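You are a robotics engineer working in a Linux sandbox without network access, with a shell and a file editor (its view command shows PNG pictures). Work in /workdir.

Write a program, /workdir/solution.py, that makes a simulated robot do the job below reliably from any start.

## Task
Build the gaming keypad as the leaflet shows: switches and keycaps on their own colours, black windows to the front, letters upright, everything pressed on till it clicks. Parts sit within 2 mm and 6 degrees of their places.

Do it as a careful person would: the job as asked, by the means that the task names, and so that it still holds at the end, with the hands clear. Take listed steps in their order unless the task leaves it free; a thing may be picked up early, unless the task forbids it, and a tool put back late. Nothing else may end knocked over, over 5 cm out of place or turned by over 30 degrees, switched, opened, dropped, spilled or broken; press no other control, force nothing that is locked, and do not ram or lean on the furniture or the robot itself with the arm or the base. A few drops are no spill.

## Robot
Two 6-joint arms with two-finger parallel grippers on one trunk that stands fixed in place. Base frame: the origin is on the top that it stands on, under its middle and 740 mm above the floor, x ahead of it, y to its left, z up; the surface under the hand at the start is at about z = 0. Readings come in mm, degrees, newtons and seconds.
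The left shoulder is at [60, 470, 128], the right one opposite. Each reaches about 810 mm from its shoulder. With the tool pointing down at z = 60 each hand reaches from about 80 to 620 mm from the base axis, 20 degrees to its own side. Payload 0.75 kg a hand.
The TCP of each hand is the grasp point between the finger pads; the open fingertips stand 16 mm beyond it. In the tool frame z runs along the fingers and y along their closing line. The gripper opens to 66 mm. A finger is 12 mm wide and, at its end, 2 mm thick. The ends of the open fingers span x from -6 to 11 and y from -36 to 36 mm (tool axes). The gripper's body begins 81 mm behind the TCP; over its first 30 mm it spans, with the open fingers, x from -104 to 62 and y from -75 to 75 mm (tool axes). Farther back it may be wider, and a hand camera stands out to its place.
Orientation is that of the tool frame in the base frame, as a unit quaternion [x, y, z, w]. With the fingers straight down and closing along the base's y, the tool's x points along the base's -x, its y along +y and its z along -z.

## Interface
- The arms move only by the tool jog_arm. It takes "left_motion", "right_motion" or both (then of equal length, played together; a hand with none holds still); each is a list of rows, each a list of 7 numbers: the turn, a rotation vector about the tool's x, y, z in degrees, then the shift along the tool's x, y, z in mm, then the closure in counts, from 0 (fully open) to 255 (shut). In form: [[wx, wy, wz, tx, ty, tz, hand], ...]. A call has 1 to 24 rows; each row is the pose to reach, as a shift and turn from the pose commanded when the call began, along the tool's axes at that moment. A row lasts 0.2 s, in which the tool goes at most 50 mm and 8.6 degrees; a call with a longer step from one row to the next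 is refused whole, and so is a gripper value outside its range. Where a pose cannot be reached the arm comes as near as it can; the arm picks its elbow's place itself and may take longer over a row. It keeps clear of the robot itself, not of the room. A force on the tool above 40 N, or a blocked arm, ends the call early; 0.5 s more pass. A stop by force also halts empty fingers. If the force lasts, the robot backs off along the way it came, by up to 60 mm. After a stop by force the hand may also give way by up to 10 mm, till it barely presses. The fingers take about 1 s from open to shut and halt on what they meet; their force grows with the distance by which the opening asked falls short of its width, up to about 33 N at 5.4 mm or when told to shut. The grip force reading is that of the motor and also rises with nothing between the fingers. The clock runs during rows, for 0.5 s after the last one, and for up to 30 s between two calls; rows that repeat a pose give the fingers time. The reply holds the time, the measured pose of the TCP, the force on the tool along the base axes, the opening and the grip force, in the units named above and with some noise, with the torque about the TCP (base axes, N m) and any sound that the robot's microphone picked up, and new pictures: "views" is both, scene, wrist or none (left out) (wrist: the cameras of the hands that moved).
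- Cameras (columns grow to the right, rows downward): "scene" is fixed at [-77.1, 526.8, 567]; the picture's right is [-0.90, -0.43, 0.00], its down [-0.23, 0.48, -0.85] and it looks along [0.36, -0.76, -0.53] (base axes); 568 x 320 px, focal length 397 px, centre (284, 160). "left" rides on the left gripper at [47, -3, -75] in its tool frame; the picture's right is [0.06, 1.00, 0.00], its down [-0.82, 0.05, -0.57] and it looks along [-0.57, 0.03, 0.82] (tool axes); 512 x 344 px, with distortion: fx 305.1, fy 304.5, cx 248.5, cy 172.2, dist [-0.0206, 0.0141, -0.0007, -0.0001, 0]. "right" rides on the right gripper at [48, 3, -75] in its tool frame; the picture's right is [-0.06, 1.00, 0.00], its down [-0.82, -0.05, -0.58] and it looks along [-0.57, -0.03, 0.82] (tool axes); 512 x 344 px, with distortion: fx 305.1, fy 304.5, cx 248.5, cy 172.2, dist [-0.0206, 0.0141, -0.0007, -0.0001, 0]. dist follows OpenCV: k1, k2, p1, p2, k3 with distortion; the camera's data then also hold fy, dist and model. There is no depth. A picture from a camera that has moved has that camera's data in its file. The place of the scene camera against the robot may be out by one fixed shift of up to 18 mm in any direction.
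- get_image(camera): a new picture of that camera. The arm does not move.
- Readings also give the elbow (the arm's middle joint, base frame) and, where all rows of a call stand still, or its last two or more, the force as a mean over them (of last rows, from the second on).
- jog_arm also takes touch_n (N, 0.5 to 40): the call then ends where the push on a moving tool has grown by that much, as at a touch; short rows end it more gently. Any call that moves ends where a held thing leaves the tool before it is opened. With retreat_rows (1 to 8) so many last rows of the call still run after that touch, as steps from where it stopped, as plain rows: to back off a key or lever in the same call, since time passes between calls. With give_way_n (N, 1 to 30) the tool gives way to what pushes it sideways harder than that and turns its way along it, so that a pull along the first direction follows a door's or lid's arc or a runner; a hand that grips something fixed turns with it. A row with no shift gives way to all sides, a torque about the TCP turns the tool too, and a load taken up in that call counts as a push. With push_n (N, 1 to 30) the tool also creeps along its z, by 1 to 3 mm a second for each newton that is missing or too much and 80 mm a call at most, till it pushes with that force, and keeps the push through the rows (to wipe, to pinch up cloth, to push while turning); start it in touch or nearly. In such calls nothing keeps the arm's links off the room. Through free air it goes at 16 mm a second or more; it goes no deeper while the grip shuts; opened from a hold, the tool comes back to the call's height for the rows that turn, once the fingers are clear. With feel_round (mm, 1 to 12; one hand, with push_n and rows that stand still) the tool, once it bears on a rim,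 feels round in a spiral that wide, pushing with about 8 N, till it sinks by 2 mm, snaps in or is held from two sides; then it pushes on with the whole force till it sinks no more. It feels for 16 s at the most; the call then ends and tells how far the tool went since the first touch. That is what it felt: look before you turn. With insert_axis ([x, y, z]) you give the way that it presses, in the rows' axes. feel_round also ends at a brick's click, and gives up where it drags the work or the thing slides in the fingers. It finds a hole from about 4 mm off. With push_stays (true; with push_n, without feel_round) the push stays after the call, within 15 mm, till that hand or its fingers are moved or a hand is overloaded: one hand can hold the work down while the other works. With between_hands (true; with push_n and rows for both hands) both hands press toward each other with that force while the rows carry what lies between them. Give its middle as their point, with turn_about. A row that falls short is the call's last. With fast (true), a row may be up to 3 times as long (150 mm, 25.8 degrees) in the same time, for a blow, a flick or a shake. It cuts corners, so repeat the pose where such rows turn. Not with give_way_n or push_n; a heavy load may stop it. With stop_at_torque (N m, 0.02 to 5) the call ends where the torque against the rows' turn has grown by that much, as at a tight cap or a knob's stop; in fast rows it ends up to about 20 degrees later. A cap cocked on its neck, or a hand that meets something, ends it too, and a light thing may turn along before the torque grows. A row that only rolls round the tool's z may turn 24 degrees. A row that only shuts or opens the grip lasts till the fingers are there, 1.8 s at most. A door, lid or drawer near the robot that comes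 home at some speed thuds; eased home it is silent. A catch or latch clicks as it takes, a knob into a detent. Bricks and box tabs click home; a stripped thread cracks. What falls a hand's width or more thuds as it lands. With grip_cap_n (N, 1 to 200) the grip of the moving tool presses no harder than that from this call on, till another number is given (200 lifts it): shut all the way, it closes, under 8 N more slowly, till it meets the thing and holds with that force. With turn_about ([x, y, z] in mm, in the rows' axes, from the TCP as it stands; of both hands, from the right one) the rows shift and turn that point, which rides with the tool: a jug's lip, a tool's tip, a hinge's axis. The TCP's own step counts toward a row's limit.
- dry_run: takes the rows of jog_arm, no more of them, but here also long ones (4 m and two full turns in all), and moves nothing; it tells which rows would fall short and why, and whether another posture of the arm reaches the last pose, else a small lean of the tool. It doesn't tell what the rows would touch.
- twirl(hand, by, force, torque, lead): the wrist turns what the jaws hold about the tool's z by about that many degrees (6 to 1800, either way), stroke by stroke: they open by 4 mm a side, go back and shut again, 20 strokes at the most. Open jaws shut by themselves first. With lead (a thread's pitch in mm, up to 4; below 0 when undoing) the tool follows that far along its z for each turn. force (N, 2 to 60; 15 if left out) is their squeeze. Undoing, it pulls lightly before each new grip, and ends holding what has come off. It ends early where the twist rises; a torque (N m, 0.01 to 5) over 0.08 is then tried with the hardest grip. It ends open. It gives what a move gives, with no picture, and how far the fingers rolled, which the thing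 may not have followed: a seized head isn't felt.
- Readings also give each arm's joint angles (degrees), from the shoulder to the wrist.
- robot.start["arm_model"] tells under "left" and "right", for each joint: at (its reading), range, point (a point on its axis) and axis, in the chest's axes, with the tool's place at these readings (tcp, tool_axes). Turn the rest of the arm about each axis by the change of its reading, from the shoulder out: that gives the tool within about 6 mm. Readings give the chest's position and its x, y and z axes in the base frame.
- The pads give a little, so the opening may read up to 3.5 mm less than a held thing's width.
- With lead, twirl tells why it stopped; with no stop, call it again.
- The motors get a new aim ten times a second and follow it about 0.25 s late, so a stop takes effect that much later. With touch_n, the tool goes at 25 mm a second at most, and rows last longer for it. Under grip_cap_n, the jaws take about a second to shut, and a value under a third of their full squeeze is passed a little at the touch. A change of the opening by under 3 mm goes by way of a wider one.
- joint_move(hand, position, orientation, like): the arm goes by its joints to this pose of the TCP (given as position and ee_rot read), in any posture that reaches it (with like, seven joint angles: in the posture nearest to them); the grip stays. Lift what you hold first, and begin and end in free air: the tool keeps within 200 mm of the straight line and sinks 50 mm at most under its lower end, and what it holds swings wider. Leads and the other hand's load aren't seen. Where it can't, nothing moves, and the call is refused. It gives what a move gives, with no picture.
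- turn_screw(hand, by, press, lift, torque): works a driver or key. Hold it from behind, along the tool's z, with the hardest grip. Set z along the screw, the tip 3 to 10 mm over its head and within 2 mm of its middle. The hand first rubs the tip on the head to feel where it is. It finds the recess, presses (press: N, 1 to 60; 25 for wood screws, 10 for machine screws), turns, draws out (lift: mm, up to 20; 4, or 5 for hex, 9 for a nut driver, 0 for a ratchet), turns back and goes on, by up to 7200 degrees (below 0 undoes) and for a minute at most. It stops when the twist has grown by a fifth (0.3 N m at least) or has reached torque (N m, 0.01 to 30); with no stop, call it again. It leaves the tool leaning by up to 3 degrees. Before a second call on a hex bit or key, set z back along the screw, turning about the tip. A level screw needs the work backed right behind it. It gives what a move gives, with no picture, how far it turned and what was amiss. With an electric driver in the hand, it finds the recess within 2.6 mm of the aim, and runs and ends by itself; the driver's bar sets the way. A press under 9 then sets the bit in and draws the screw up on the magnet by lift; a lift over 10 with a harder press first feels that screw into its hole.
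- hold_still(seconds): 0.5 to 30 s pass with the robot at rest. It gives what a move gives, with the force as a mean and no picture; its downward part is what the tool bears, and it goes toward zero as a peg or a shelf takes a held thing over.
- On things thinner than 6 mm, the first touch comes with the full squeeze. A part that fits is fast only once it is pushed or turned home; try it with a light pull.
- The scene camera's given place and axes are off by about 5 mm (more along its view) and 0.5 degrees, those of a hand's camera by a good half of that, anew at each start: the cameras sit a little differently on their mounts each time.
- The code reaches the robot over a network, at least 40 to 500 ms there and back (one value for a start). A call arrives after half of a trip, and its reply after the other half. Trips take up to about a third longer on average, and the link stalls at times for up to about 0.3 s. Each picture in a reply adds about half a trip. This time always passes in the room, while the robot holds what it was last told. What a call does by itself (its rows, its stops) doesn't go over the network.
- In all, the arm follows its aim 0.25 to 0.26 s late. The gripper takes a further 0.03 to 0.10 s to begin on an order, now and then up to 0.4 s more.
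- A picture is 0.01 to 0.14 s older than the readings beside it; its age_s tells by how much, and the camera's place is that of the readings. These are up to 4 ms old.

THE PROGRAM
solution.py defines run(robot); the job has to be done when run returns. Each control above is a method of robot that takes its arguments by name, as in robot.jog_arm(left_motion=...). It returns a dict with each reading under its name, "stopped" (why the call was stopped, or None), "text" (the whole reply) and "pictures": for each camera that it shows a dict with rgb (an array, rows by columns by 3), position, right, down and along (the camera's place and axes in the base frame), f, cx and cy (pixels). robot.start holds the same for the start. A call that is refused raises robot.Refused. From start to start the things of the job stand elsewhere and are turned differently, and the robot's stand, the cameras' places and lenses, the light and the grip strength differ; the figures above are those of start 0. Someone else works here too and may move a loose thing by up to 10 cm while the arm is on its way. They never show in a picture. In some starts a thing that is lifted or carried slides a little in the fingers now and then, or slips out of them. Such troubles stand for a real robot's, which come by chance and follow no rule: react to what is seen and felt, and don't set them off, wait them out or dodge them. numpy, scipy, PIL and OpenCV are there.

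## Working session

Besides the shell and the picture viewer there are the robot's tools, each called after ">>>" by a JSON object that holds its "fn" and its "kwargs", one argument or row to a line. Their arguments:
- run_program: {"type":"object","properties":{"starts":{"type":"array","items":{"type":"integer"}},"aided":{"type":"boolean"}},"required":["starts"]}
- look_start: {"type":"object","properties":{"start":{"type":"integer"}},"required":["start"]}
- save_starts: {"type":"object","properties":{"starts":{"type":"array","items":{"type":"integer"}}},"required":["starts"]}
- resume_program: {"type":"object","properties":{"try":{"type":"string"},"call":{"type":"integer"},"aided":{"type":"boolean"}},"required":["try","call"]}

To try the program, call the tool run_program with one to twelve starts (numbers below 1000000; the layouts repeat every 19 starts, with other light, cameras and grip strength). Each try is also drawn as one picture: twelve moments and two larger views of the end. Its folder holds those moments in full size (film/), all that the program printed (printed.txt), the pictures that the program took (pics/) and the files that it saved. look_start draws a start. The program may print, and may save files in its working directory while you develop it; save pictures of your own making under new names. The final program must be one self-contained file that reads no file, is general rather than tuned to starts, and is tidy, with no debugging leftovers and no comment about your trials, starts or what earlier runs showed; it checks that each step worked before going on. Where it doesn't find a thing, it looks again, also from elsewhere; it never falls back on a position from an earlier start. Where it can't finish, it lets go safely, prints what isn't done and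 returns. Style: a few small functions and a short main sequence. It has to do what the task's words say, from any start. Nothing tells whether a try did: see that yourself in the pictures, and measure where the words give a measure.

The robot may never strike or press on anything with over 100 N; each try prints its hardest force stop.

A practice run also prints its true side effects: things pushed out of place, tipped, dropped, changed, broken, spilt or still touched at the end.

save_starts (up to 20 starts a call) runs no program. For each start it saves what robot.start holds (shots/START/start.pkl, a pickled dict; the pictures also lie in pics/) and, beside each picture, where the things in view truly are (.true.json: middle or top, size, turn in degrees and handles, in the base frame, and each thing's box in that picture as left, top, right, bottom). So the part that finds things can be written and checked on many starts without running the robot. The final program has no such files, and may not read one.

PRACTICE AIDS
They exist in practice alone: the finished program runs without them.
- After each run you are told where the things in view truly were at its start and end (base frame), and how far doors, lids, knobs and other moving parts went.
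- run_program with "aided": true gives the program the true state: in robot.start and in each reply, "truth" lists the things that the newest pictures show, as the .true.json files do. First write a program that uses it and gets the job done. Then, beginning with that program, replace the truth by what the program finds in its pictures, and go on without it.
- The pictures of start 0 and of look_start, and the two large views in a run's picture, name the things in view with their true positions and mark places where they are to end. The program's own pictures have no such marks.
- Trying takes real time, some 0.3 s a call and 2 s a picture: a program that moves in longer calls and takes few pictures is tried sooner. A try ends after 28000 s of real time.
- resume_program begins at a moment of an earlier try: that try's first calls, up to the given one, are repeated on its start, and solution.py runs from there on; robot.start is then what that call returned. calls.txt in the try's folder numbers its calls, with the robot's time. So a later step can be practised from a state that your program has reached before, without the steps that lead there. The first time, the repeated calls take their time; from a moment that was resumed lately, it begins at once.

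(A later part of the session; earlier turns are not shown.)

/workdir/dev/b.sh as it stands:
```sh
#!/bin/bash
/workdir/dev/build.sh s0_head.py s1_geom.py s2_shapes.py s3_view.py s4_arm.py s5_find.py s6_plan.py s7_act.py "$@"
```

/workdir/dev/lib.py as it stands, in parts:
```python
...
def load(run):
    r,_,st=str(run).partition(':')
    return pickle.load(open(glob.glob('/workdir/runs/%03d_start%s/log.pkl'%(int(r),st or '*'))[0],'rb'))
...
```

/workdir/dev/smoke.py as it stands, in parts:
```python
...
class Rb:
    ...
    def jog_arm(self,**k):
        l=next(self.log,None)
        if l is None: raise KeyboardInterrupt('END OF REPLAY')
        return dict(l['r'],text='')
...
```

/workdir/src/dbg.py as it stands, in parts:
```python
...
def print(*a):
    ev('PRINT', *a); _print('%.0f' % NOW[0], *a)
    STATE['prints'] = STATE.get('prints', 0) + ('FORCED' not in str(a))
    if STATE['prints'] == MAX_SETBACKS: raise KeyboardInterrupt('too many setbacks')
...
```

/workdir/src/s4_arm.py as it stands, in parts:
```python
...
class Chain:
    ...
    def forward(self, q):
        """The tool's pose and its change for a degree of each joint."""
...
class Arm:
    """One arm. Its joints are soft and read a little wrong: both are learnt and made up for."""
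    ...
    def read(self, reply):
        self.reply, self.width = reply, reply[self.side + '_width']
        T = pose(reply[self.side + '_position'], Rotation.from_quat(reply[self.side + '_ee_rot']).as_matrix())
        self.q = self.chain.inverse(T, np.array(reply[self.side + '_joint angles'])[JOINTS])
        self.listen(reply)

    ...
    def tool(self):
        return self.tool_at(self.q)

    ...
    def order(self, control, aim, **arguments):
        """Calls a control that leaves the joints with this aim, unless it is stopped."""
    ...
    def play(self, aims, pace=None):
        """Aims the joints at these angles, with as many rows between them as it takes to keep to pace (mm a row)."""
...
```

>>> {"fn": "run_program", "kwargs": {
  "starts": [209]
}}

```text
start 209: the program ran to its end; ended at 4 s after 2 calls; force stops 0; side effects: none; picture: runs/031_start209/film.png
truly, at the start (base frame, mm): keypad case middle [188.0, -46.0, 20.0], turned -70.0 degrees; red key switch middle [228.0, 162.0, 14.0], turned -91.0 degrees; yellow key switch middle [265.0, 152.0, 14.0], turned -85.0 degrees; green key switch middle [227.0, 72.0, 14.0], turned -91.0 degrees; blue key switch middle [274.0, 93.0, 14.0], turned -91.0 degrees; white key switch middle [227.0, 117.0, 14.0], turned -91.0 degrees; red keycap middle [257.0, -176.0, 11.0], turned -136.0 degrees; yellow keycap middle [224.0, -148.0, 11.0], turned -91.0 degrees; green keycap middle [270.0, -216.0, 11.0], turned -91.0 degrees; blue keycap middle [208.0, -240.0, 11.0], turned 57.0 degrees; white keycap middle [223.0, -193.0, 11.0], turned -91.0 degrees; keypad top frame middle [324.0, -39.0, 17.0], turned -91.0 degrees; volume knob middle [110.0, -32.0, 8.0], turned 43.0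 degrees; small beige work board middle [280.0, -39.0, 7.0], turned -91.0 degrees; keypad leaflet middle [513.0, -55.0, 133.0], turned -95.0 degrees; red t-shirt middle [463.0, 313.0, 44.0]
truly, at the end (base frame, mm): keypad case middle [188.0, -46.0, 20.0], turned -70.0 degrees; red key switch middle [228.0, 162.0, 14.0], turned -91.0 degrees; yellow key switch middle [265.0, 152.0, 14.0], turned -85.0 degrees; green key switch middle [227.0, 72.0, 14.0], turned -91.0 degrees; blue key switch middle [274.0, 93.0, 14.0], turned -91.0 degrees; white key switch middle [227.0, 117.0, 14.0], turned -91.0 degrees; red keycap middle [257.0, -176.0, 11.0], turned -136.0 degrees; yellow keycap middle [224.0, -148.0, 11.0], turned -91.0 degrees; green keycap middle [270.0, -216.0, 11.0], turned -91.0 degrees; blue keycap middle [208.0, -240.0, 11.0], turned 57.0 degrees; white keycap middle [223.0, -193.0, 11.0], turned -91.0 degrees; keypad top frame middle [324.0, -39.0, 17.0], turned -91.0 degrees; volume knob middle [110.0, -32.0, 8.0], turned 43.0 degrees; keypad leaflet middle [513.0, -55.0, 133.0], turned -95.0 degrees; red t-shirt middle [463.0, 313.0, 44.0]; small beige work board middle [280.0, -39.0, 7.0], turned -91.0 degrees
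[6.45e+01 2.19e+01 5.42e+01 1.00e-01 1.06e+02 6.40e+01] [254.2  63.  257. ]
a 1.8 [281.5, 5.3, 233.5] [64.5, 52.9, 0.0, 2.1, 0.0, 126.7, 64.0] None t: 1.8
t: 1.8
left_position: [281.5, 5.3, 233.5]
left_ee_rot: [0.004, 1.0, 0.014, -0.007]
left_wrist_force: [1.5, -3.4, 3.6]
left_wrist_torque: [-0.05, -0.04, 0.0]
left_width: 66.3
left_gripper_force: 0.0
left_joint angles: [64.5, 52.9, 0.0, 2.1, 0.0, 126.7, 64.0]
left_elbow: [178.0, 221.5, 260.4]
right_position: [334.9, -343.0, 323.6]
right_ee_rot: [-0.001, 1.0, -0.004, -0.009]
right_wrist_force: [0.2, 0.1, -0.4]
right_wrist_torque: [-0.03, -0.01, -0.03]
right_width: 66.5
right_gripper_force: 0.1
right_joint angles: [24.8, -7.4, 0.0, 79.9, 0.0, 108.6, 24.7]
right_elbow: [76.7, -462.4, 433.5]
chest p
b 4.0 [432.4, 128.3, 274.9] [42.4, 48.8, 0.0, 1.1, 0.6, 126.9, 5.1] None t: 4.0
[ 39.5 -26.1 120.7   0.   85.5  -0.6]
```

```bash
cd /workdir; python3 - <<'E'
import pickle, glob, numpy as np
out={}
for f in sorted(glob.glob('runs/*/log.pkl')):
    st=int(f.split('start')[1].split('/')[0])
    if st in out: continue
    try: L=pickle.load(open(f,'rb'))
    except Exception as e: continue
    if not isinstance(L,dict) or 'start' not in L: continue
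    s=L['start']; out[st]=(s['left_joint angles'][3], s['right_joint angles'][3], s['left_position'])
for f in glob.glob('shots/*/start.pkl'):
    s=pickle.load(open(f,'rb')); out[int(f.split('/')[1])]=(s['left_joint angles'][3], s['right_joint angles'][3], s['left_position'])
v=sorted((a,k,k%19,p) for k,(a,b,p) in out.items())
print(len(v)); 
for x in v[:14]: print(x)
print(min(b for a,b,p in out.values()))
E
```

```text
140
(7.4, 209, 0, [288.5, -8.8, 207.0])
(20.8, 1007, 0, [287.9, -3.9, 216.5])
(21.3, 0, 0, [351.2, 32.8, 216.4])
(26.9, 19, 0, [287.5, 0.7, 216.9])
(29.2, 171, 0, [287.4, 3.0, 216.7])
(34.0, 190, 0, [287.4, 9.1, 216.7])
(35.2, 166, 14, [346.9, 65.4, 245.0])
(36.4, 57, 0, [287.1, 12.0, 217.0])
(36.6, 224, 15, [349.2, 49.0, 217.0])
(37.3, 186, 15, [348.8, 50.1, 217.5])
(42.5, 1003, 15, [347.4, 58.4, 217.2])
(43.3, 205, 15, [347.3, 60.1, 217.4])
(46.6, 204, 14, [343.5, 82.6, 241.6])
(51.2, 170, 18, [344.1, 76.1, 217.5])
13.8
```

```bash
cd /workdir; python3 - <<'E'
import pickle, glob, numpy as np
out={}
for f in sorted(glob.glob('runs/*/log.pkl')):
    st=int(f.split('start')[1].split('/')[0])
    if st in out: continue
    try: L=pickle.load(open(f,'rb'))
    except Exception as e: continue
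    if not isinstance(L,dict) or 'start' not in L: continue
    s=L['start']; out[st]=(s['right_joint angles'][3], s['right_position'], s['right_joint angles'])
for f in glob.glob('shots/*/start.pkl'):
    s=pickle.load(open(f,'rb')); out[int(f.split('/')[1])]=(s['right_joint angles'][3], s['right_position'], s['right_joint angles'])
v=sorted((a,k,k%19,p,j) for k,(a,p,j) in out.items())
for x in v[:8]: print(x)
E
cat > src/x7.py <<'E'

def run(robot):
    arm = Arm(robot, 'left')
    def show(tag):
        r = arm.reply
        print(tag, r['t'], r['left_position'], r['left_joint angles'], r['stopped'], [l for l in r['text'].split('\n') if ':' not in l[:22]])
    def jm(q, like=True):
        T = arm.chain.forward(q)[0]
        k = dict(like=np.insert(q, 2, 0).tolist()) if like else {}
        arm.order(robot.joint_move, q, hand='left', position=T[:3, 3].tolist(), orientation=Rotation.from_matrix(T[:3, :3]).as_quat().tolist(), **k)
    q0 = arm.q.copy()
    def bent(e):
        d = e - q0[2]
        return q0 + [0, -0.65 * d, d, 0, -0.35 * d, 0]
    print([(e, round(float(np.linalg.norm(arm.chain.forward(bent(e))[0][:3, 3] - [*arm.shoulder, 128])), 2)) for e in range(4, 22, 2)])
    for e in (10, 12, 14, 17, 22, 35, 55):
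        jm(bent(e)); show('jm %d' % e)
E
dev/b.sh x7.py
```

```text
(13.8, 122, 8, [287.5, 6.2, 217.4], [64.4, 49.0, 0.0, 13.8, 0.1, 118.5, 64.0])
(14.0, 116, 2, [350.5, -29.5, 220.2], [56.6, 48.6, 0.0, 14.0, 0.0, 118.2, 56.1])
(16.0, 217, 8, [287.5, 5.8, 216.7], [64.4, 48.0, 0.0, 16.0, 0.1, 117.5, 64.0])
(18.7, 218, 9, [350.2, -31.0, 217.0], [56.5, 46.6, 0.0, 18.7, 0.1, 116.2, 56.0])
(24.0, 197, 7, [287.6, 2.1, 217.1], [64.2, 43.8, 0.0, 24.0, 0.1, 113.5, 63.6])
(25.1, 40, 2, [287.6, 1.4, 218.6], [64.2, 43.1, 0.0, 25.1, 0.1, 112.9, 63.7])
(26.4, 27, 8, [287.3, -0.5, 216.9], [64.1, 42.5, 0.0, 26.4, 0.1, 112.5, 63.6])
(26.5, 21, 2, [287.3, -0.4, 218.0], [64.1, 42.4, 0.0, 26.5, 0.1, 112.4, 63.6])
built
```

>>> {"fn": "run_program", "kwargs": {
  "starts": [209]
}}

```text
start 209: the program ran to its end; ended at 8 s after 7 calls; force stops 0; side effects: none; picture: runs/032_start209/film.png
truly, at the start (base frame, mm): keypad case middle [188.0, -46.0, 20.0], turned -70.0 degrees; red key switch middle [228.0, 162.0, 14.0], turned -91.0 degrees; yellow key switch middle [265.0, 152.0, 14.0], turned -85.0 degrees; green key switch middle [227.0, 72.0, 14.0], turned -91.0 degrees; blue key switch middle [274.0, 93.0, 14.0], turned -91.0 degrees; white key switch middle [227.0, 117.0, 14.0], turned -91.0 degrees; red keycap middle [257.0, -176.0, 11.0], turned -136.0 degrees; yellow keycap middle [224.0, -148.0, 11.0], turned -91.0 degrees; green keycap middle [270.0, -216.0, 11.0], turned -91.0 degrees; blue keycap middle [208.0, -240.0, 11.0], turned 57.0 degrees; white keycap middle [223.0, -193.0, 11.0], turned -91.0 degrees; keypad top frame middle [324.0, -39.0, 17.0], turned -91.0 degrees; volume knob middle [110.0, -32.0, 8.0], turned 43.0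 degrees; small beige work board middle [280.0, -39.0, 7.0], turned -91.0 degrees; keypad leaflet middle [513.0, -55.0, 133.0], turned -95.0 degrees; red t-shirt middle [463.0, 313.0, 44.0]
truly, at the end (base frame, mm): keypad case middle [188.0, -46.0, 20.0], turned -70.0 degrees; red key switch middle [228.0, 162.0, 14.0], turned -91.0 degrees; yellow key switch middle [265.0, 152.0, 14.0], turned -85.0 degrees; green key switch middle [227.0, 72.0, 14.0], turned -91.0 degrees; blue key switch middle [274.0, 93.0, 14.0], turned -91.0 degrees; white key switch middle [227.0, 117.0, 14.0], turned -91.0 degrees; red keycap middle [257.0, -176.0, 11.0], turned -136.0 degrees; yellow keycap middle [224.0, -148.0, 11.0], turned -91.0 degrees; green keycap middle [270.0, -216.0, 11.0], turned -91.0 degrees; blue keycap middle [208.0, -240.0, 11.0], turned 57.0 degrees; white keycap middle [223.0, -193.0, 11.0], turned -91.0 degrees; keypad top frame middle [324.0, -39.0, 17.0], turned -91.0 degrees; volume knob middle [110.0, -32.0, 8.0], turned 43.0 degrees; small beige work board middle [280.0, -39.0, 7.0], turned -91.0 degrees; keypad leaflet middle [513.0, -55.0, 133.0], turned -95.0 degrees; red t-shirt middle [463.0, 313.0, 44.0]
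[(4, 537.54), (6, 537.02), (8, 536.32), (10, 535.46), (12, 534.41), (14, 533.2), (16, 531.81), (18, 530.25), (20, 528.51)]
jm 10 1.0 [287.7, -7.2, 199.2] [64.5, 52.4, 0.0, 11.0, 0.1, 120.4, 64.0] None []
jm 12 1.9 [287.6, -6.9, 200.2] [64.5, 52.5, 0.0, 10.6, 0.1, 120.7, 64.0] None []
jm 14 2.8 [287.5, -6.6, 200.3] [64.5, 53.2, 0.0, 9.1, 0.1, 121.5, 64.0] None []
jm 17 3.7 [286.0, -4.2, 201.5] [64.5, 54.0, 0.0, 7.2, 0.1, 123.2, 64.0] None []
jm 22 5.0 [283.0, 2.6, 217.3] [64.5, 54.6, 0.0, 2.4, 0.1, 126.7, 64.1] None []
jm 35 6.1 [283.0, 2.5, 217.5] [64.5, 54.7, 0.0, 2.1, 0.1, 126.7, 64.1] None []
jm 55 7.5 [283.0, 2.4, 217.7] [64.5, 54.7, 0.0, 2.1, 0.1, 126.7, 64.1] None []
```

```bash
cd /workdir; cat > src/x7.py <<'E'

def run(robot):
    arm = Arm(robot, 'left')
    def show(tag):
        r = arm.reply
        print(tag, r['t'], r['left_position'], r['left_joint angles'], r['stopped'], [l[:200] for l in r['text'].split('\n') if not l.startswith(('left_', 'right_', 't:', 'chest'))])
    def jm(q, like=True):
        T = arm.chain.forward(q)[0]
        k = dict(like=np.insert(q, 2, 0).tolist()) if like else {}
        arm.order(robot.joint_move, q, hand='left', position=T[:3, 3].tolist(), orientation=Rotation.from_matrix(T[:3, :3]).as_quat().tolist(), **k)
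    def jog(v, n):
        v = arm.tool[:3, :3].T @ v
        rows = [[0, 0, 0, *(v * (k + 1) / n).tolist(), 0] for k in range(n)]
        print('  dry', robot.dry_run(left_motion=rows)['text'][:400].replace('\n', ' | '))
        arm.read(robot.jog_arm(left_motion=rows))
    q0 = arm.q.copy()
    def bent(e):
        d = e - q0[2]
        return q0 + [0, -0.65 * d, d, 0, -0.35 * d, 0]
    u = np.r_[arm.shoulder - arm.tool[:2, 3], 0]; u /= np.linalg.norm(u)
    jog(u * 20 + [0, 0, 20], 3); show('in')
    jm(bent(54)); show('jm')
    for k in range(3):
        if arm.reply['left_joint angles'][3] > 12:
            jm(bent(3)); show('back')
            if arm.reply['left_joint angles'][3] > 12:
                break
        jog(-u * 25, 2); show('out')
        jog(u * 25, 2); show('in')
E
dev/b.sh x7.py
```

```text
built
```

>>> {"fn": "run_program", "kwargs": {
  "starts": [209]
}}

```text
start 209: the program ran to its end; ended at 10 s after 15 calls; force stops 0; side effects: none; picture: runs/033_start209/film.png
truly, at the start (base frame, mm): keypad case middle [188.0, -46.0, 20.0], turned -70.0 degrees; red key switch middle [228.0, 162.0, 14.0], turned -91.0 degrees; yellow key switch middle [265.0, 152.0, 14.0], turned -85.0 degrees; green key switch middle [227.0, 72.0, 14.0], turned -91.0 degrees; blue key switch middle [274.0, 93.0, 14.0], turned -91.0 degrees; white key switch middle [227.0, 117.0, 14.0], turned -91.0 degrees; red keycap middle [257.0, -176.0, 11.0], turned -136.0 degrees; yellow keycap middle [224.0, -148.0, 11.0], turned -91.0 degrees; green keycap middle [270.0, -216.0, 11.0], turned -91.0 degrees; blue keycap middle [208.0, -240.0, 11.0], turned 57.0 degrees; white keycap middle [223.0, -193.0, 11.0], turned -91.0 degrees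; keypad top frame middle [324.0, -39.0, 17.0], turned -91.0 degrees; volume knob middle [110.0, -32.0, 8.0], turned 43.0 degrees; small beige work board middle [280.0, -39.0, 7.0], turned -91.0 degrees; keypad leaflet middle [513.0, -55.0, 133.0], turned -95.0 degrees; red t-shirt middle [463.0, 313.0, 44.0]
truly, at the end (base frame, mm): keypad case middle [188.0, -46.0, 20.0], turned -70.0 degrees; red key switch middle [228.0, 162.0, 14.0], turned -91.0 degrees; yellow key switch middle [265.0, 152.0, 14.0], turned -85.0 degrees; green key switch middle [227.0, 72.0, 14.0], turned -91.0 degrees; blue key switch middle [274.0, 93.0, 14.0], turned -91.0 degrees; white key switch middle [227.0, 117.0, 14.0], turned -91.0 degrees; red keycap middle [257.0, -176.0, 11.0], turned -136.0 degrees; yellow keycap middle [224.0, -148.0, 11.0], turned -91.0 degrees; green keycap middle [270.0, -216.0, 11.0], turned -91.0 degrees; blue keycap middle [208.0, -240.0, 11.0], turned 57.0 degrees; white keycap middle [223.0, -193.0, 11.0], turned -91.0 degrees; keypad top frame middle [324.0, -39.0, 17.0], turned -91.0 degrees; volume knob middle [110.0, -32.0, 8.0], turned 43.0 degrees; small beige work board middle [280.0, -39.0, 7.0], turned -91.0 degrees; keypad leaflet middle [513.0, -55.0, 133.0], turned -95.0 degrees; red t-shirt middle [463.0, 313.0, 44.0]
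  dry every row is in reach
in 1.4 [282.3, 3.7, 224.1] [64.5, 54.0, 0.0, 2.2, 0.1, 126.7, 64.0] None ["left joints allow a turn about the tool's z of: [230.0, -110.0]"]
jm 2.8 [282.3, 3.7, 224.3] [64.5, 54.0, 0.0, 2.1, 0.0, 126.7, 64.0] None []
  dry every row is in reach
out 4.0 [282.3, 3.7, 224.6] [64.5, 54.0, 0.0, 2.1, 0.0, 126.7, 64.0] None ["left joints allow a turn about the tool's z of: [230.0, -110.0]"]
  dry every row is in reach
in 5.3 [282.3, 3.5, 224.7] [64.5, 54.0, 0.0, 2.0, 0.0, 126.7, 64.0] None ["left joints allow a turn about the tool's z of: [230.0, -110.0]"]
  dry every row is in reach
out 6.6 [282.3, 3.5, 224.9] [64.5, 54.0, 0.0, 2.0, 0.0, 126.7, 64.0] None ["left joints allow a turn about the tool's z of: [230.0, -110.0]"]
  dry every row is in reach
in 7.8 [282.4, 3.5, 225.1] [64.5, 54.0, 0.0, 1.9, 0.0, 126.7, 64.0] None ["left joints allow a turn about the tool's z of: [240.0, -110.0]"]
  dry every row is in reach
out 9.1 [282.4, 3.3, 225.2] [64.5, 53.9, 0.0, 1.9, 0.0, 126.8, 64.0] None ["left joints allow a turn about the tool's z of: [240.0, -110.0]"]
  dry every row is in reach
in 10.4 [282.4, 3.3, 225.3] [64.5, 53.9, 0.0, 1.9, 0.0, 126.8, 64.0] None ["left joints allow a turn about the tool's z of: [230.0, -110.0]"]
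```

```bash
cd /workdir; python3 - <<'E'
s=open('src/x7.py').read()
s=s[:s.index("    jog(u * 20")]+'''    for k in range(8):
        jog(-u * 25, 2); show('out')
        jog(u * 25, 2); show('in')
        jog(u * 3, 1); show('in')
        jog(-u * 3, 1)
        if arm.reply['left_joint angles'][3] > 12:
            break
    jm(bent(54) - [0, 0, 0, 0, 0, 210]); show('jm')
'''
s=s.replace("        print('  dry'","        # print('  dry'").replace("'t:', 'chest'","'t:', 'chest', 'left joints'")
open('src/x7.py','w').write(s)
E
dev/b.sh x7.py
```

```text
built
```

>>> {"fn": "run_program", "kwargs": {
  "starts": [209]
}}

```text
start 209: the program ran to its end; ended at 34 s after 33 calls; force stops 0; side effects: none; picture: runs/034_start209/film.png
truly, at the start (base frame, mm): keypad case middle [188.0, -46.0, 20.0], turned -70.0 degrees; red key switch middle [228.0, 162.0, 14.0], turned -91.0 degrees; yellow key switch middle [265.0, 152.0, 14.0], turned -85.0 degrees; green key switch middle [227.0, 72.0, 14.0], turned -91.0 degrees; blue key switch middle [274.0, 93.0, 14.0], turned -91.0 degrees; white key switch middle [227.0, 117.0, 14.0], turned -91.0 degrees; red keycap middle [257.0, -176.0, 11.0], turned -136.0 degrees; yellow keycap middle [224.0, -148.0, 11.0], turned -91.0 degrees; green keycap middle [270.0, -216.0, 11.0], turned -91.0 degrees; blue keycap middle [208.0, -240.0, 11.0], turned 57.0 degrees; white keycap middle [223.0, -193.0, 11.0], turned -91.0 degrees; keypad top frame middle [324.0, -39.0, 17.0], turned -91.0 degrees; volume knob middle [110.0, -32.0, 8.0], turned 43.0 degrees; small beige work board middle [280.0, -39.0, 7.0], turned -91.0 degrees; keypad leaflet middle [513.0, -55.0, 133.0], turned -95.0 degrees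; red t-shirt middle [463.0, 313.0, 44.0]
truly, at the end (base frame, mm): keypad case middle [188.0, -46.0, 20.0], turned -70.0 degrees; red key switch middle [228.0, 162.0, 14.0], turned -91.0 degrees; yellow key switch middle [265.0, 152.0, 14.0], turned -85.0 degrees; green key switch middle [227.0, 72.0, 14.0], turned -91.0 degrees; blue key switch middle [274.0, 93.0, 14.0], turned -91.0 degrees; white key switch middle [227.0, 117.0, 14.0], turned -91.0 degrees; red keycap middle [257.0, -176.0, 11.0], turned -136.0 degrees; yellow keycap middle [224.0, -148.0, 11.0], turned -91.0 degrees; green keycap middle [270.0, -216.0, 11.0], turned -91.0 degrees; blue keycap middle [208.0, -240.0, 11.0], turned 57.0 degrees; white keycap middle [223.0, -193.0, 11.0], turned -91.0 degrees; keypad top frame middle [324.0, -39.0, 17.0], turned -91.0 degrees; volume knob middle [110.0, -32.0, 8.0], turned 43.0 degrees; small beige work board middle [280.0, -39.0, 7.0], turned -91.0 degrees; keypad leaflet middle [513.0, -55.0, 133.0], turned -95.0 degrees; red t-shirt middle [463.0, 313.0, 44.0]
8, 64.0] None []
in 5.9 [283.2, 1.6, 211.5] [64.5, 55.3, 0.0, 2.2, 0.1, 126.7, 64.1] None []
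in 6.8 [283.2, 1.6, 211.6] [64.5, 55.4, 0.0, 2.1, 0.1, 126.7, 64.1] None []
out 9.0 [289.1, -10.9, 198.3] [64.5, 53.4, 0.0, 9.0, 0.0, 120.3, 64.0] None []
in 10.1 [284.6, -1.7, 211.0] [64.5, 55.4, 0.0, 2.2, 0.0, 125.8, 64.0] None []
in 11.0 [284.6, -1.7, 211.0] [64.5, 55.4, 0.0, 2.1, 0.0, 125.8, 64.0] None []
out 13.1 [288.3, -8.6, 203.1] [64.5, 54.2, 0.0, 6.3, 0.0, 122.1, 64.0] None []
in 14.0 [287.0, -6.3, 210.1] [64.5, 54.9, 0.0, 3.4, 0.0, 123.8, 64.0] None ['left hand out of reach, approached as far as the arm can: row 1 (row 1: joint 3, 5 at its end (1 is at the shoulder); short by 11.0 mm and 0.0 degrees)']
in 14.9 [286.7, -5.5, 210.7] [64.5, 55.3, 0.0, 2.3, 0.0, 124.5, 64.0] None []
out 16.6 [288.6, -9.3, 200.9] [64.5, 54.2, 0.0, 6.8, 0.0, 121.7, 64.0] None ['left hand out of reach, approached as far as the arm can: row 1 (row 1: the arm is stretched; short by 15.0 mm and 0.0 degrees)']
in 17.5 [287.0, -6.4, 210.8] [64.5, 54.6, 0.0, 3.8, 0.0, 123.6, 64.0] None ['left hand out of reach, approached as far as the arm can: row 1 (row 1: joint 3, 5 at its end (1 is at the shoulder); short by 11.0 mm and 0.0 degrees)']
in 18.4 [287.0, -6.3, 211.0] [64.5, 54.7, 0.0, 3.5, 0.0, 123.8, 64.0] None []
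out 20.2 [288.4, -9.6, 199.8] [64.5, 55.0, 0.0, 5.5, 0.0, 122.3, 64.0] None ['left hand out of reach, approached as far as the arm can: row 1 (row 1: the arm is stretched; short by 14.0 mm and 0.0 degrees)']
in 21.3 [283.3, 1.7, 212.9] [64.5, 55.2, 0.0, 2.2, 0.0, 126.7, 64.1] None []
in 22.2 [283.3, 1.7, 213.0] [64.5, 55.2, 0.0, 2.1, 0.0, 126.7, 64.1] None []
out 24.2 [286.8, -5.4, 209.3] [64.5, 55.6, 0.0, 2.0, 0.0, 124.6, 64.0] None []
in 25.1 [286.9, -5.6, 209.3] [64.5, 55.6, 0.0, 2.0, 0.0, 124.5, 64.0] None ['left hand out of reach, approached as far as the arm can: row 1 (row 1: joint 3, 5 at its end (1 is at the shoulder); short by 13.0 mm and 0.0 degrees)']
in 26.0 [286.9, -5.6, 209.2] [64.5, 55.6, 0.0, 2.0, 0.0, 124.5, 64.0] None []
out 27.8 [288.6, -8.8, 200.8] [64.5, 55.3, 0.0, 4.6, 0.0, 122.8, 64.0] None ['left hand out of reach, approached as far as the arm can: row 1 (row 1: the arm is stretched; short by 14.0 mm and 0.0 degrees)']
in 28.9 [283.3, 1.9, 212.2] [64.5, 55.3, 0.0, 2.2, 0.0, 126.7, 64.0] None []
in 29.8 [283.3, 1.9, 212.3] [64.5, 55.3, 0.0, 2.1, 0.0, 126.7, 64.0] None []
jm 34.2 [280.9, 5.2, 234.5] [64.5, 52.8, 0.0, 2.1, 0.1, 126.7, -143.6] None []
```

```bash
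cd /workdir; python3 - <<'E'
s=open('src/x7.py').read()
s=s[:s.index("    for k in range(8)")]+'''    for k, (e0, e1) in enumerate([(2.5, 54), (2.5, 40), (2.5, 70), (4, 54), (2.1, 60), (6, 54), (3, 30), (2.5, 90)]):
        try:
            jm(bent(e0) - [0, 10, 0, 0, 5, 0]); a = arm.reply['left_joint angles']
            jm(bent(e1) - [0, 10, 0, 0, 5, 0]); print(e0, e1, a[1:6:2], arm.reply['left_joint angles'][1:6:2])
        except Setback as why:
            print(e0, e1, str(why)[:100])
'''
open('src/x7.py','w').write(s)
E
dev/b.sh x7.py
```

```text
built
```

>>> {"fn": "run_program", "kwargs": {
  "starts": [209]
}}

```text
start 209: the program ran to its end; ended at 27 s after 16 calls; force stops 0; side effects: none; picture: runs/035_start209/film.png
truly, at the start (base frame, mm): keypad case middle [188.0, -46.0, 20.0], turned -70.0 degrees; red key switch middle [228.0, 162.0, 14.0], turned -91.0 degrees; yellow key switch middle [265.0, 152.0, 14.0], turned -85.0 degrees; green key switch middle [227.0, 72.0, 14.0], turned -91.0 degrees; blue key switch middle [274.0, 93.0, 14.0], turned -91.0 degrees; white key switch middle [227.0, 117.0, 14.0], turned -91.0 degrees; red keycap middle [257.0, -176.0, 11.0], turned -136.0 degrees; yellow keycap middle [224.0, -148.0, 11.0], turned -91.0 degrees; green keycap middle [270.0, -216.0, 11.0], turned -91.0 degrees; blue keycap middle [208.0, -240.0, 11.0], turned 57.0 degrees; white keycap middle [223.0, -193.0, 11.0], turned -91.0 degrees; keypad top frame middle [324.0, -39.0, 17.0], turned -91.0 degrees; volume knob middle [110.0, -32.0, 8.0], turned 43.0 degrees; small beige work board middle [280.0, -39.0, 7.0], turned -91.0 degrees; keypad leaflet middle [513.0, -55.0, 133.0], turned -95.0 degrees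; red t-shirt middle [463.0, 313.0, 44.0]
truly, at the end (base frame, mm): keypad case middle [188.0, -46.0, 20.0], turned -70.0 degrees; red key switch middle [228.0, 162.0, 14.0], turned -91.0 degrees; yellow key switch middle [265.0, 152.0, 14.0], turned -85.0 degrees; green key switch middle [227.0, 72.0, 14.0], turned -91.0 degrees; blue key switch middle [274.0, 93.0, 14.0], turned -91.0 degrees; white key switch middle [227.0, 117.0, 14.0], turned -91.0 degrees; red keycap middle [257.0, -176.0, 11.0], turned -136.0 degrees; yellow keycap middle [224.0, -148.0, 11.0], turned -91.0 degrees; green keycap middle [270.0, -216.0, 11.0], turned -91.0 degrees; blue keycap middle [208.0, -240.0, 11.0], turned 57.0 degrees; white keycap middle [223.0, -193.0, 11.0], turned -91.0 degrees; keypad top frame middle [324.0, -39.0, 17.0], turned -91.0 degrees; volume knob middle [110.0, -32.0, 8.0], turned 43.0 degrees; small beige work board middle [280.0, -39.0, 7.0], turned -91.0 degrees; keypad leaflet middle [513.0, -55.0, 133.0], turned -95.0 degrees; blue plug middle [229.0, -556.0, 6.0], turned 90.0 degrees
2.5 54 [48.3, 3.4, 117.9] [43.2, 2.1, 126.8]
2.5 40 [47.2, 3.0, 118.0] [43.6, 2.1, 126.3]
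2.5 70 [47.3, 3.8, 117.7] [42.2, 2.0, 126.8]
4 54 [47.0, 5.2, 117.2] [42.8, 2.1, 126.8]
2.1 60 [47.4, 3.6, 117.7] [42.7, 2.1, 126.8]
6 54 [45.7, 7.1, 116.6] [43.2, 2.1, 126.8]
3 30 [46.8, 3.5, 117.9] [44.0, 2.1, 123.5]
2.5 90 [47.1, 2.8, 118.4] [42.1, 2.0, 126.8]
```

>>> {"fn": "save_starts", "kwargs": {
  "starts": [1900,1919,1938,1957,1976,1995,2014,2033,1902,1921,1940,1959,1978,1908,1927,1946,1965,1984,1909,1928]
}}

```text
shots/1900: start.pkl, pics/000_scene.true.json, pics/000_right.true.json, pics/000_left.true.json
shots/1919: start.pkl, pics/000_scene.true.json, pics/000_right.true.json, pics/000_left.true.json
shots/1938: start.pkl, pics/000_scene.true.json, pics/000_right.true.json, pics/000_left.true.json
shots/1957: start.pkl, pics/000_scene.true.json, pics/000_right.true.json, pics/000_left.true.json
shots/1976: start.pkl, pics/000_scene.true.json, pics/000_right.true.json, pics/000_left.true.json
shots/1995: start.pkl, pics/000_scene.true.json, pics/000_right.true.json, pics/000_left.true.json
shots/2014: start.pkl, pics/000_scene.true.json, pics/000_right.true.json, pics/000_left.true.json
shots/2033: start.pkl, pics/000_scene.true.json, pics/000_right.true.json, pics/000_left.true.json
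shots/1902: start.pkl, pics/000_scene.true.json, pics/000_right.true.json, pics/000_left.true.json
shots/1921: start.pkl, pics/000_scene.true.json, pics/000_right.true.json, pics/000_left.true.json
shots/1940: start.pkl, pics/000_scene.true.json, pics/000_right.true.json, pics/000_left.true.json
shots/1959: start.pkl, pics/000_scene.true.json, pics/000_right.true.json, pics/000_left.true.json
shots/1978: start.pkl, pics/000_scene.true.json, pics/000_right.true.json, pics/000_left.true.json
shots/1908: start.pkl, pics/000_scene.true.json, pics/000_right.true.json, pics/000_left.true.json
shots/1927: start.pkl, pics/000_scene.true.json, pics/000_right.true.json, pics/000_left.true.json
shots/1946: start.pkl, pics/000_scene.true.json, pics/000_right.true.json, pics/000_left.true.json
shots/1965: start.pkl, pics/000_scene.true.json, pics/000_right.true.json, pics/000_left.true.json
shots/1984: start.pkl, pics/000_scene.true.json, pics/000_right.true.json, pics/000_left.true.json
shots/1909: start.pkl, pics/000_scene.true.json, pics/000_right.true.json, pics/000_left.true.json
shots/1928: start.pkl, pics/000_scene.true.json, pics/000_right.true.json, pics/000_left.true.json
```

```bash
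cd /workdir; python3 - <<'E'
import pickle, glob
for f in sorted(glob.glob('shots/*/start.pkl')):
    k=int(f.split('/')[1])
    if k<1900: continue
    s=pickle.load(open(f,'rb')); 
    side=min(('left','right'), key=lambda a: s[a+'_joint angles'][3])
    print(k,k%19,side,s[side+'_joint angles'][1::2],s[side+'_position'])
E
```

```text
1900 0 left [41.1, 29.1, 111.2] [287.6, 2.8, 216.7]
1902 2 right [37.1, 32.2, 112.0] [287.0, -19.4, 237.8]
1908 8 right [36.6, 37.3, 107.5] [348.0, -49.4, 217.2]
1909 9 right [33.7, 42.3, 105.4] [285.9, -21.5, 217.4]
1919 0 left [48.3, 15.2, 118.0] [287.3, -5.5, 216.8]
1921 2 right [43.6, 15.6, 121.6] [287.3, -18.8, 257.9]
1927 8 left [-2.0, 94.0, 89.2] [350.6, 284.7, 219.7]
1928 9 right [33.8, 42.1, 105.4] [285.8, -20.7, 217.1]
1938 0 left [42.2, 27.0, 112.2] [287.5, 1.3, 216.7]
1940 2 right [41.4, 28.4, 111.5] [349.8, -37.7, 217.2]
1946 8 right [43.2, 25.1, 113.1] [287.6, 0.7, 217.1]
1957 0 left [44.7, 22.4, 114.3] [287.6, -2.7, 216.7]
1959 2 right [33.5, 42.7, 105.1] [286.5, -21.8, 217.5]
1965 8 right [39.3, 32.4, 109.7] [349.3, -42.4, 216.9]
1976 0 left [40.4, 30.4, 110.6] [287.4, 4.4, 216.8]
1978 2 right [38.5, 33.7, 109.1] [287.4, -8.1, 217.6]
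1984 8 right [37.4, 35.9, 108.1] [287.2, -11.3, 216.7]
1995 0 left [41.2, 29.0, 111.3] [350.2, 39.2, 216.5]
2014 0 right [-3.1, 74.7, 109.4] [273.4, -225.4, 325.5]
2033 0 right [2.1, 83.8, 95.3] [417.0, -389.7, 247.6]
```

```bash
cd /workdir; python3 - <<'E'
s=open('src/x7.py').read()
s=s[:s.index("    for k, (e0")]+'''    for k in range(3):
        jog(u * 120 + [0, 0, 30], 6); show('in')
        jm(bent(54) - [0, 10, 0, 0, 5, 0]); show('jm')
        if arm.reply['left_joint angles'][3] > 12:
            jm(bent(3) - [0, 10, 0, 0, 5, 0]); show('back')
            if arm.reply['left_joint angles'][3] > 12:
                break
'''
open('src/x7.py','w').write(s)
E
dev/b.sh x7.py
```

```text
built
```

>>> {"fn": "run_program", "kwargs": {
  "starts": [209]
}}

```text
start 209: the program ran to its end; ended at 13 s after 6 calls; force stops 0; side effects: none; picture: runs/037_start209/film.png
truly, at the start (base frame, mm): keypad case middle [188.0, -46.0, 20.0], turned -70.0 degrees; red key switch middle [228.0, 162.0, 14.0], turned -91.0 degrees; yellow key switch middle [265.0, 152.0, 14.0], turned -85.0 degrees; green key switch middle [227.0, 72.0, 14.0], turned -91.0 degrees; blue key switch middle [274.0, 93.0, 14.0], turned -91.0 degrees; white key switch middle [227.0, 117.0, 14.0], turned -91.0 degrees; red keycap middle [257.0, -176.0, 11.0], turned -136.0 degrees; yellow keycap middle [224.0, -148.0, 11.0], turned -91.0 degrees; green keycap middle [270.0, -216.0, 11.0], turned -91.0 degrees; blue keycap middle [208.0, -240.0, 11.0], turned 57.0 degrees; white keycap middle [223.0, -193.0, 11.0], turned -91.0 degrees; keypad top frame middle [324.0, -39.0, 17.0], turned -91.0 degrees; volume knob middle [110.0, -32.0, 8.0], turned 43.0 degrees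; small beige work board middle [280.0, -39.0, 7.0], turned -91.0 degrees; keypad leaflet middle [513.0, -55.0, 133.0], turned -95.0 degrees; red t-shirt middle [463.0, 313.0, 44.0]
truly, at the end (base frame, mm): keypad case middle [188.0, -46.0, 20.0], turned -70.0 degrees; red key switch middle [228.0, 162.0, 14.0], turned -91.0 degrees; yellow key switch middle [265.0, 152.0, 14.0], turned -85.0 degrees; green key switch middle [227.0, 72.0, 14.0], turned -91.0 degrees; blue key switch middle [274.0, 93.0, 14.0], turned -91.0 degrees; white key switch middle [227.0, 117.0, 14.0], turned -91.0 degrees; red keycap middle [257.0, -176.0, 11.0], turned -136.0 degrees; yellow keycap middle [224.0, -148.0, 11.0], turned -91.0 degrees; green keycap middle [270.0, -216.0, 11.0], turned -91.0 degrees; blue keycap middle [208.0, -240.0, 11.0], turned 57.0 degrees; white keycap middle [223.0, -193.0, 11.0], turned -91.0 degrees; keypad top frame middle [324.0, -39.0, 17.0], turned -91.0 degrees; volume knob middle [110.0, -32.0, 8.0], turned 43.0 degrees; small beige work board middle [280.0, -39.0, 7.0], turned -91.0 degrees; keypad leaflet middle [513.0, -55.0, 133.0], turned -95.0 degrees; blue plug middle [229.0, -556.0, 6.0], turned 90.0 degrees
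in 2.5 [283.4, 1.5, 213.6] [64.5, 54.9, 0.0, 2.6, 0.0, 126.4, 64.0] stopped in row 6 (left hand): the arm was blocked; the commanded pose is now the measured one ['stops so far: 1', 'stopped in row 6 (left hand): the arm was blocked; the commanded pose is now the measured one']
jm 4.4 [268.9, 28.4, 321.9] [64.6, 42.9, 0.0, 2.0, 0.2, 126.8, 64.0] None ['stops so far: 1']
in 6.8 [265.6, 34.6, 339.9] [64.6, 40.9, 0.0, 1.8, 0.3, 126.8, 64.0] stopped in row 6 (left hand): the arm was blocked; the commanded pose is now the measured one ['stops so far: 2', 'stopped in row 6 (left hand): the arm was blocked; the commanded pose is now the measured one']
jm 8.7 [264.3, 36.8, 344.4] [64.6, 40.0, 0.0, 2.5, 0.3, 126.7, 64.0] None ['stops so far: 2']
in 11.1 [264.6, 36.5, 345.6] [64.6, 40.1, 0.0, 2.1, 0.3, 126.6, 64.0] stopped in row 6 (left hand): the arm was blocked; the commanded pose is now the measured one ['stops so far: 3', 'stopped in row 6 (left hand): the arm was blocked; the commanded pose is now the measured one']
jm 13.0 [263.6, 38.4, 348.4] [64.6, 39.1, 0.0, 3.4, 0.3, 126.3, 64.0] None ['stops so far: 3']
```

```bash
cd /workdir; python3 - <<'E'
s=open('src/x7.py').read()
s=s[:s.index("    for k in range(3)")]+'''    for e0, w0, e1, w1, pace in [(6, 80, 24, 118, 40), (6, 80, 24, 118, 15), (8, 90, 20, 120, 40), (8, 90, 20, 120, 15), (8, 100, 20, 120, 40), (8, 100, 20, 120, 15), (4, 95, 24, 118, 25), (6, 80, 24, 118, 40)]:
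        try:
            out = []
            for e, w in ((e0, w0), (e1, w1)):
                arm.play([np.r_[q0[0], 42, e, 0, w, q0[5]]], pace); out.append((arm.reply['left_joint angles'][1:6:2], round(arm.reply['left_position'][2])))
            print(e0, w0, e1, w1, pace, out, 'reach' in arm.reply['text'])
        except Setback as why:
            print(e0, e1, str(why)[:100])
'''
open('src/x7.py','w').write(s)
E
dev/b.sh x7.py
```

```text
built
```

>>> {"fn": "run_program", "kwargs": {
  "starts": [209]
}}

```text
start 209: the program ran to its end; ended at 40 s after 16 calls; force stops 0; side effects: none; picture: runs/038_start209/film.png
truly, at the start (base frame, mm): keypad case middle [188.0, -46.0, 20.0], turned -70.0 degrees; red key switch middle [228.0, 162.0, 14.0], turned -91.0 degrees; yellow key switch middle [265.0, 152.0, 14.0], turned -85.0 degrees; green key switch middle [227.0, 72.0, 14.0], turned -91.0 degrees; blue key switch middle [274.0, 93.0, 14.0], turned -91.0 degrees; white key switch middle [227.0, 117.0, 14.0], turned -91.0 degrees; red keycap middle [257.0, -176.0, 11.0], turned -136.0 degrees; yellow keycap middle [224.0, -148.0, 11.0], turned -91.0 degrees; green keycap middle [270.0, -216.0, 11.0], turned -91.0 degrees; blue keycap middle [208.0, -240.0, 11.0], turned 57.0 degrees; white keycap middle [223.0, -193.0, 11.0], turned -91.0 degrees; keypad top frame middle [324.0, -39.0, 17.0], turned -91.0 degrees; volume knob middle [110.0, -32.0, 8.0], turned 43.0 degrees; small beige work board middle [280.0, -39.0, 7.0], turned -91.0 degrees; keypad leaflet middle [513.0, -55.0, 133.0], turned -95.0 degrees; red t-shirt middle [463.0, 313.0, 44.0]
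truly, at the end (base frame, mm): keypad case middle [188.0, -46.0, 20.0], turned -70.0 degrees; red key switch middle [228.0, 162.0, 14.0], turned -91.0 degrees; yellow key switch middle [265.0, 152.0, 14.0], turned -85.0 degrees; green key switch middle [227.0, 72.0, 14.0], turned -91.0 degrees; blue key switch middle [274.0, 93.0, 14.0], turned -91.0 degrees; white key switch middle [227.0, 117.0, 14.0], turned -91.0 degrees; red keycap middle [257.0, -176.0, 11.0], turned -136.0 degrees; yellow keycap middle [224.0, -148.0, 11.0], turned -91.0 degrees; green keycap middle [270.0, -216.0, 11.0], turned -91.0 degrees; blue keycap middle [208.0, -240.0, 11.0], turned 57.0 degrees; white keycap middle [223.0, -193.0, 11.0], turned -91.0 degrees; keypad top frame middle [324.0, -39.0, 17.0], turned -91.0 degrees; volume knob middle [110.0, -32.0, 8.0], turned 43.0 degrees; small beige work board middle [280.0, -39.0, 7.0], turned -91.0 degrees; keypad leaflet middle [513.0, -55.0, 133.0], turned -95.0 degrees; red t-shirt middle [463.0, 313.0, 44.0]
6 80 24 118 40 [([43.6, 4.4, 81.1], 380), ([42.6, 24.7, 117.4], 225)] False
6 80 24 118 15 [([43.2, 4.6, 81.0], 383), ([42.0, 24.2, 117.6], 233)] False
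8 90 20 120 40 [([42.5, 8.6, 90.2], 342), ([41.5, 21.7, 119.2], 249)] False
8 90 20 120 15 [([43.7, 2.9, 93.0], 358), ([41.7, 20.7, 120.0], 252)] False
8 100 20 120 40 [([36.1, 21.0, 93.9], 324), ([41.5, 22.2, 118.6], 247)] False
8 100 20 120 15 [([37.6, 17.2, 96.2], 328), ([41.2, 20.7, 119.6], 256)] False
4 95 24 118 25 [([43.1, 3.4, 96.0], 355), ([52.3, 2.1, 126.7], 239)] False
6 80 24 118 40 [([41.1, 9.9, 78.7], 377), ([42.6, 24.1, 118.0], 228)] False
```

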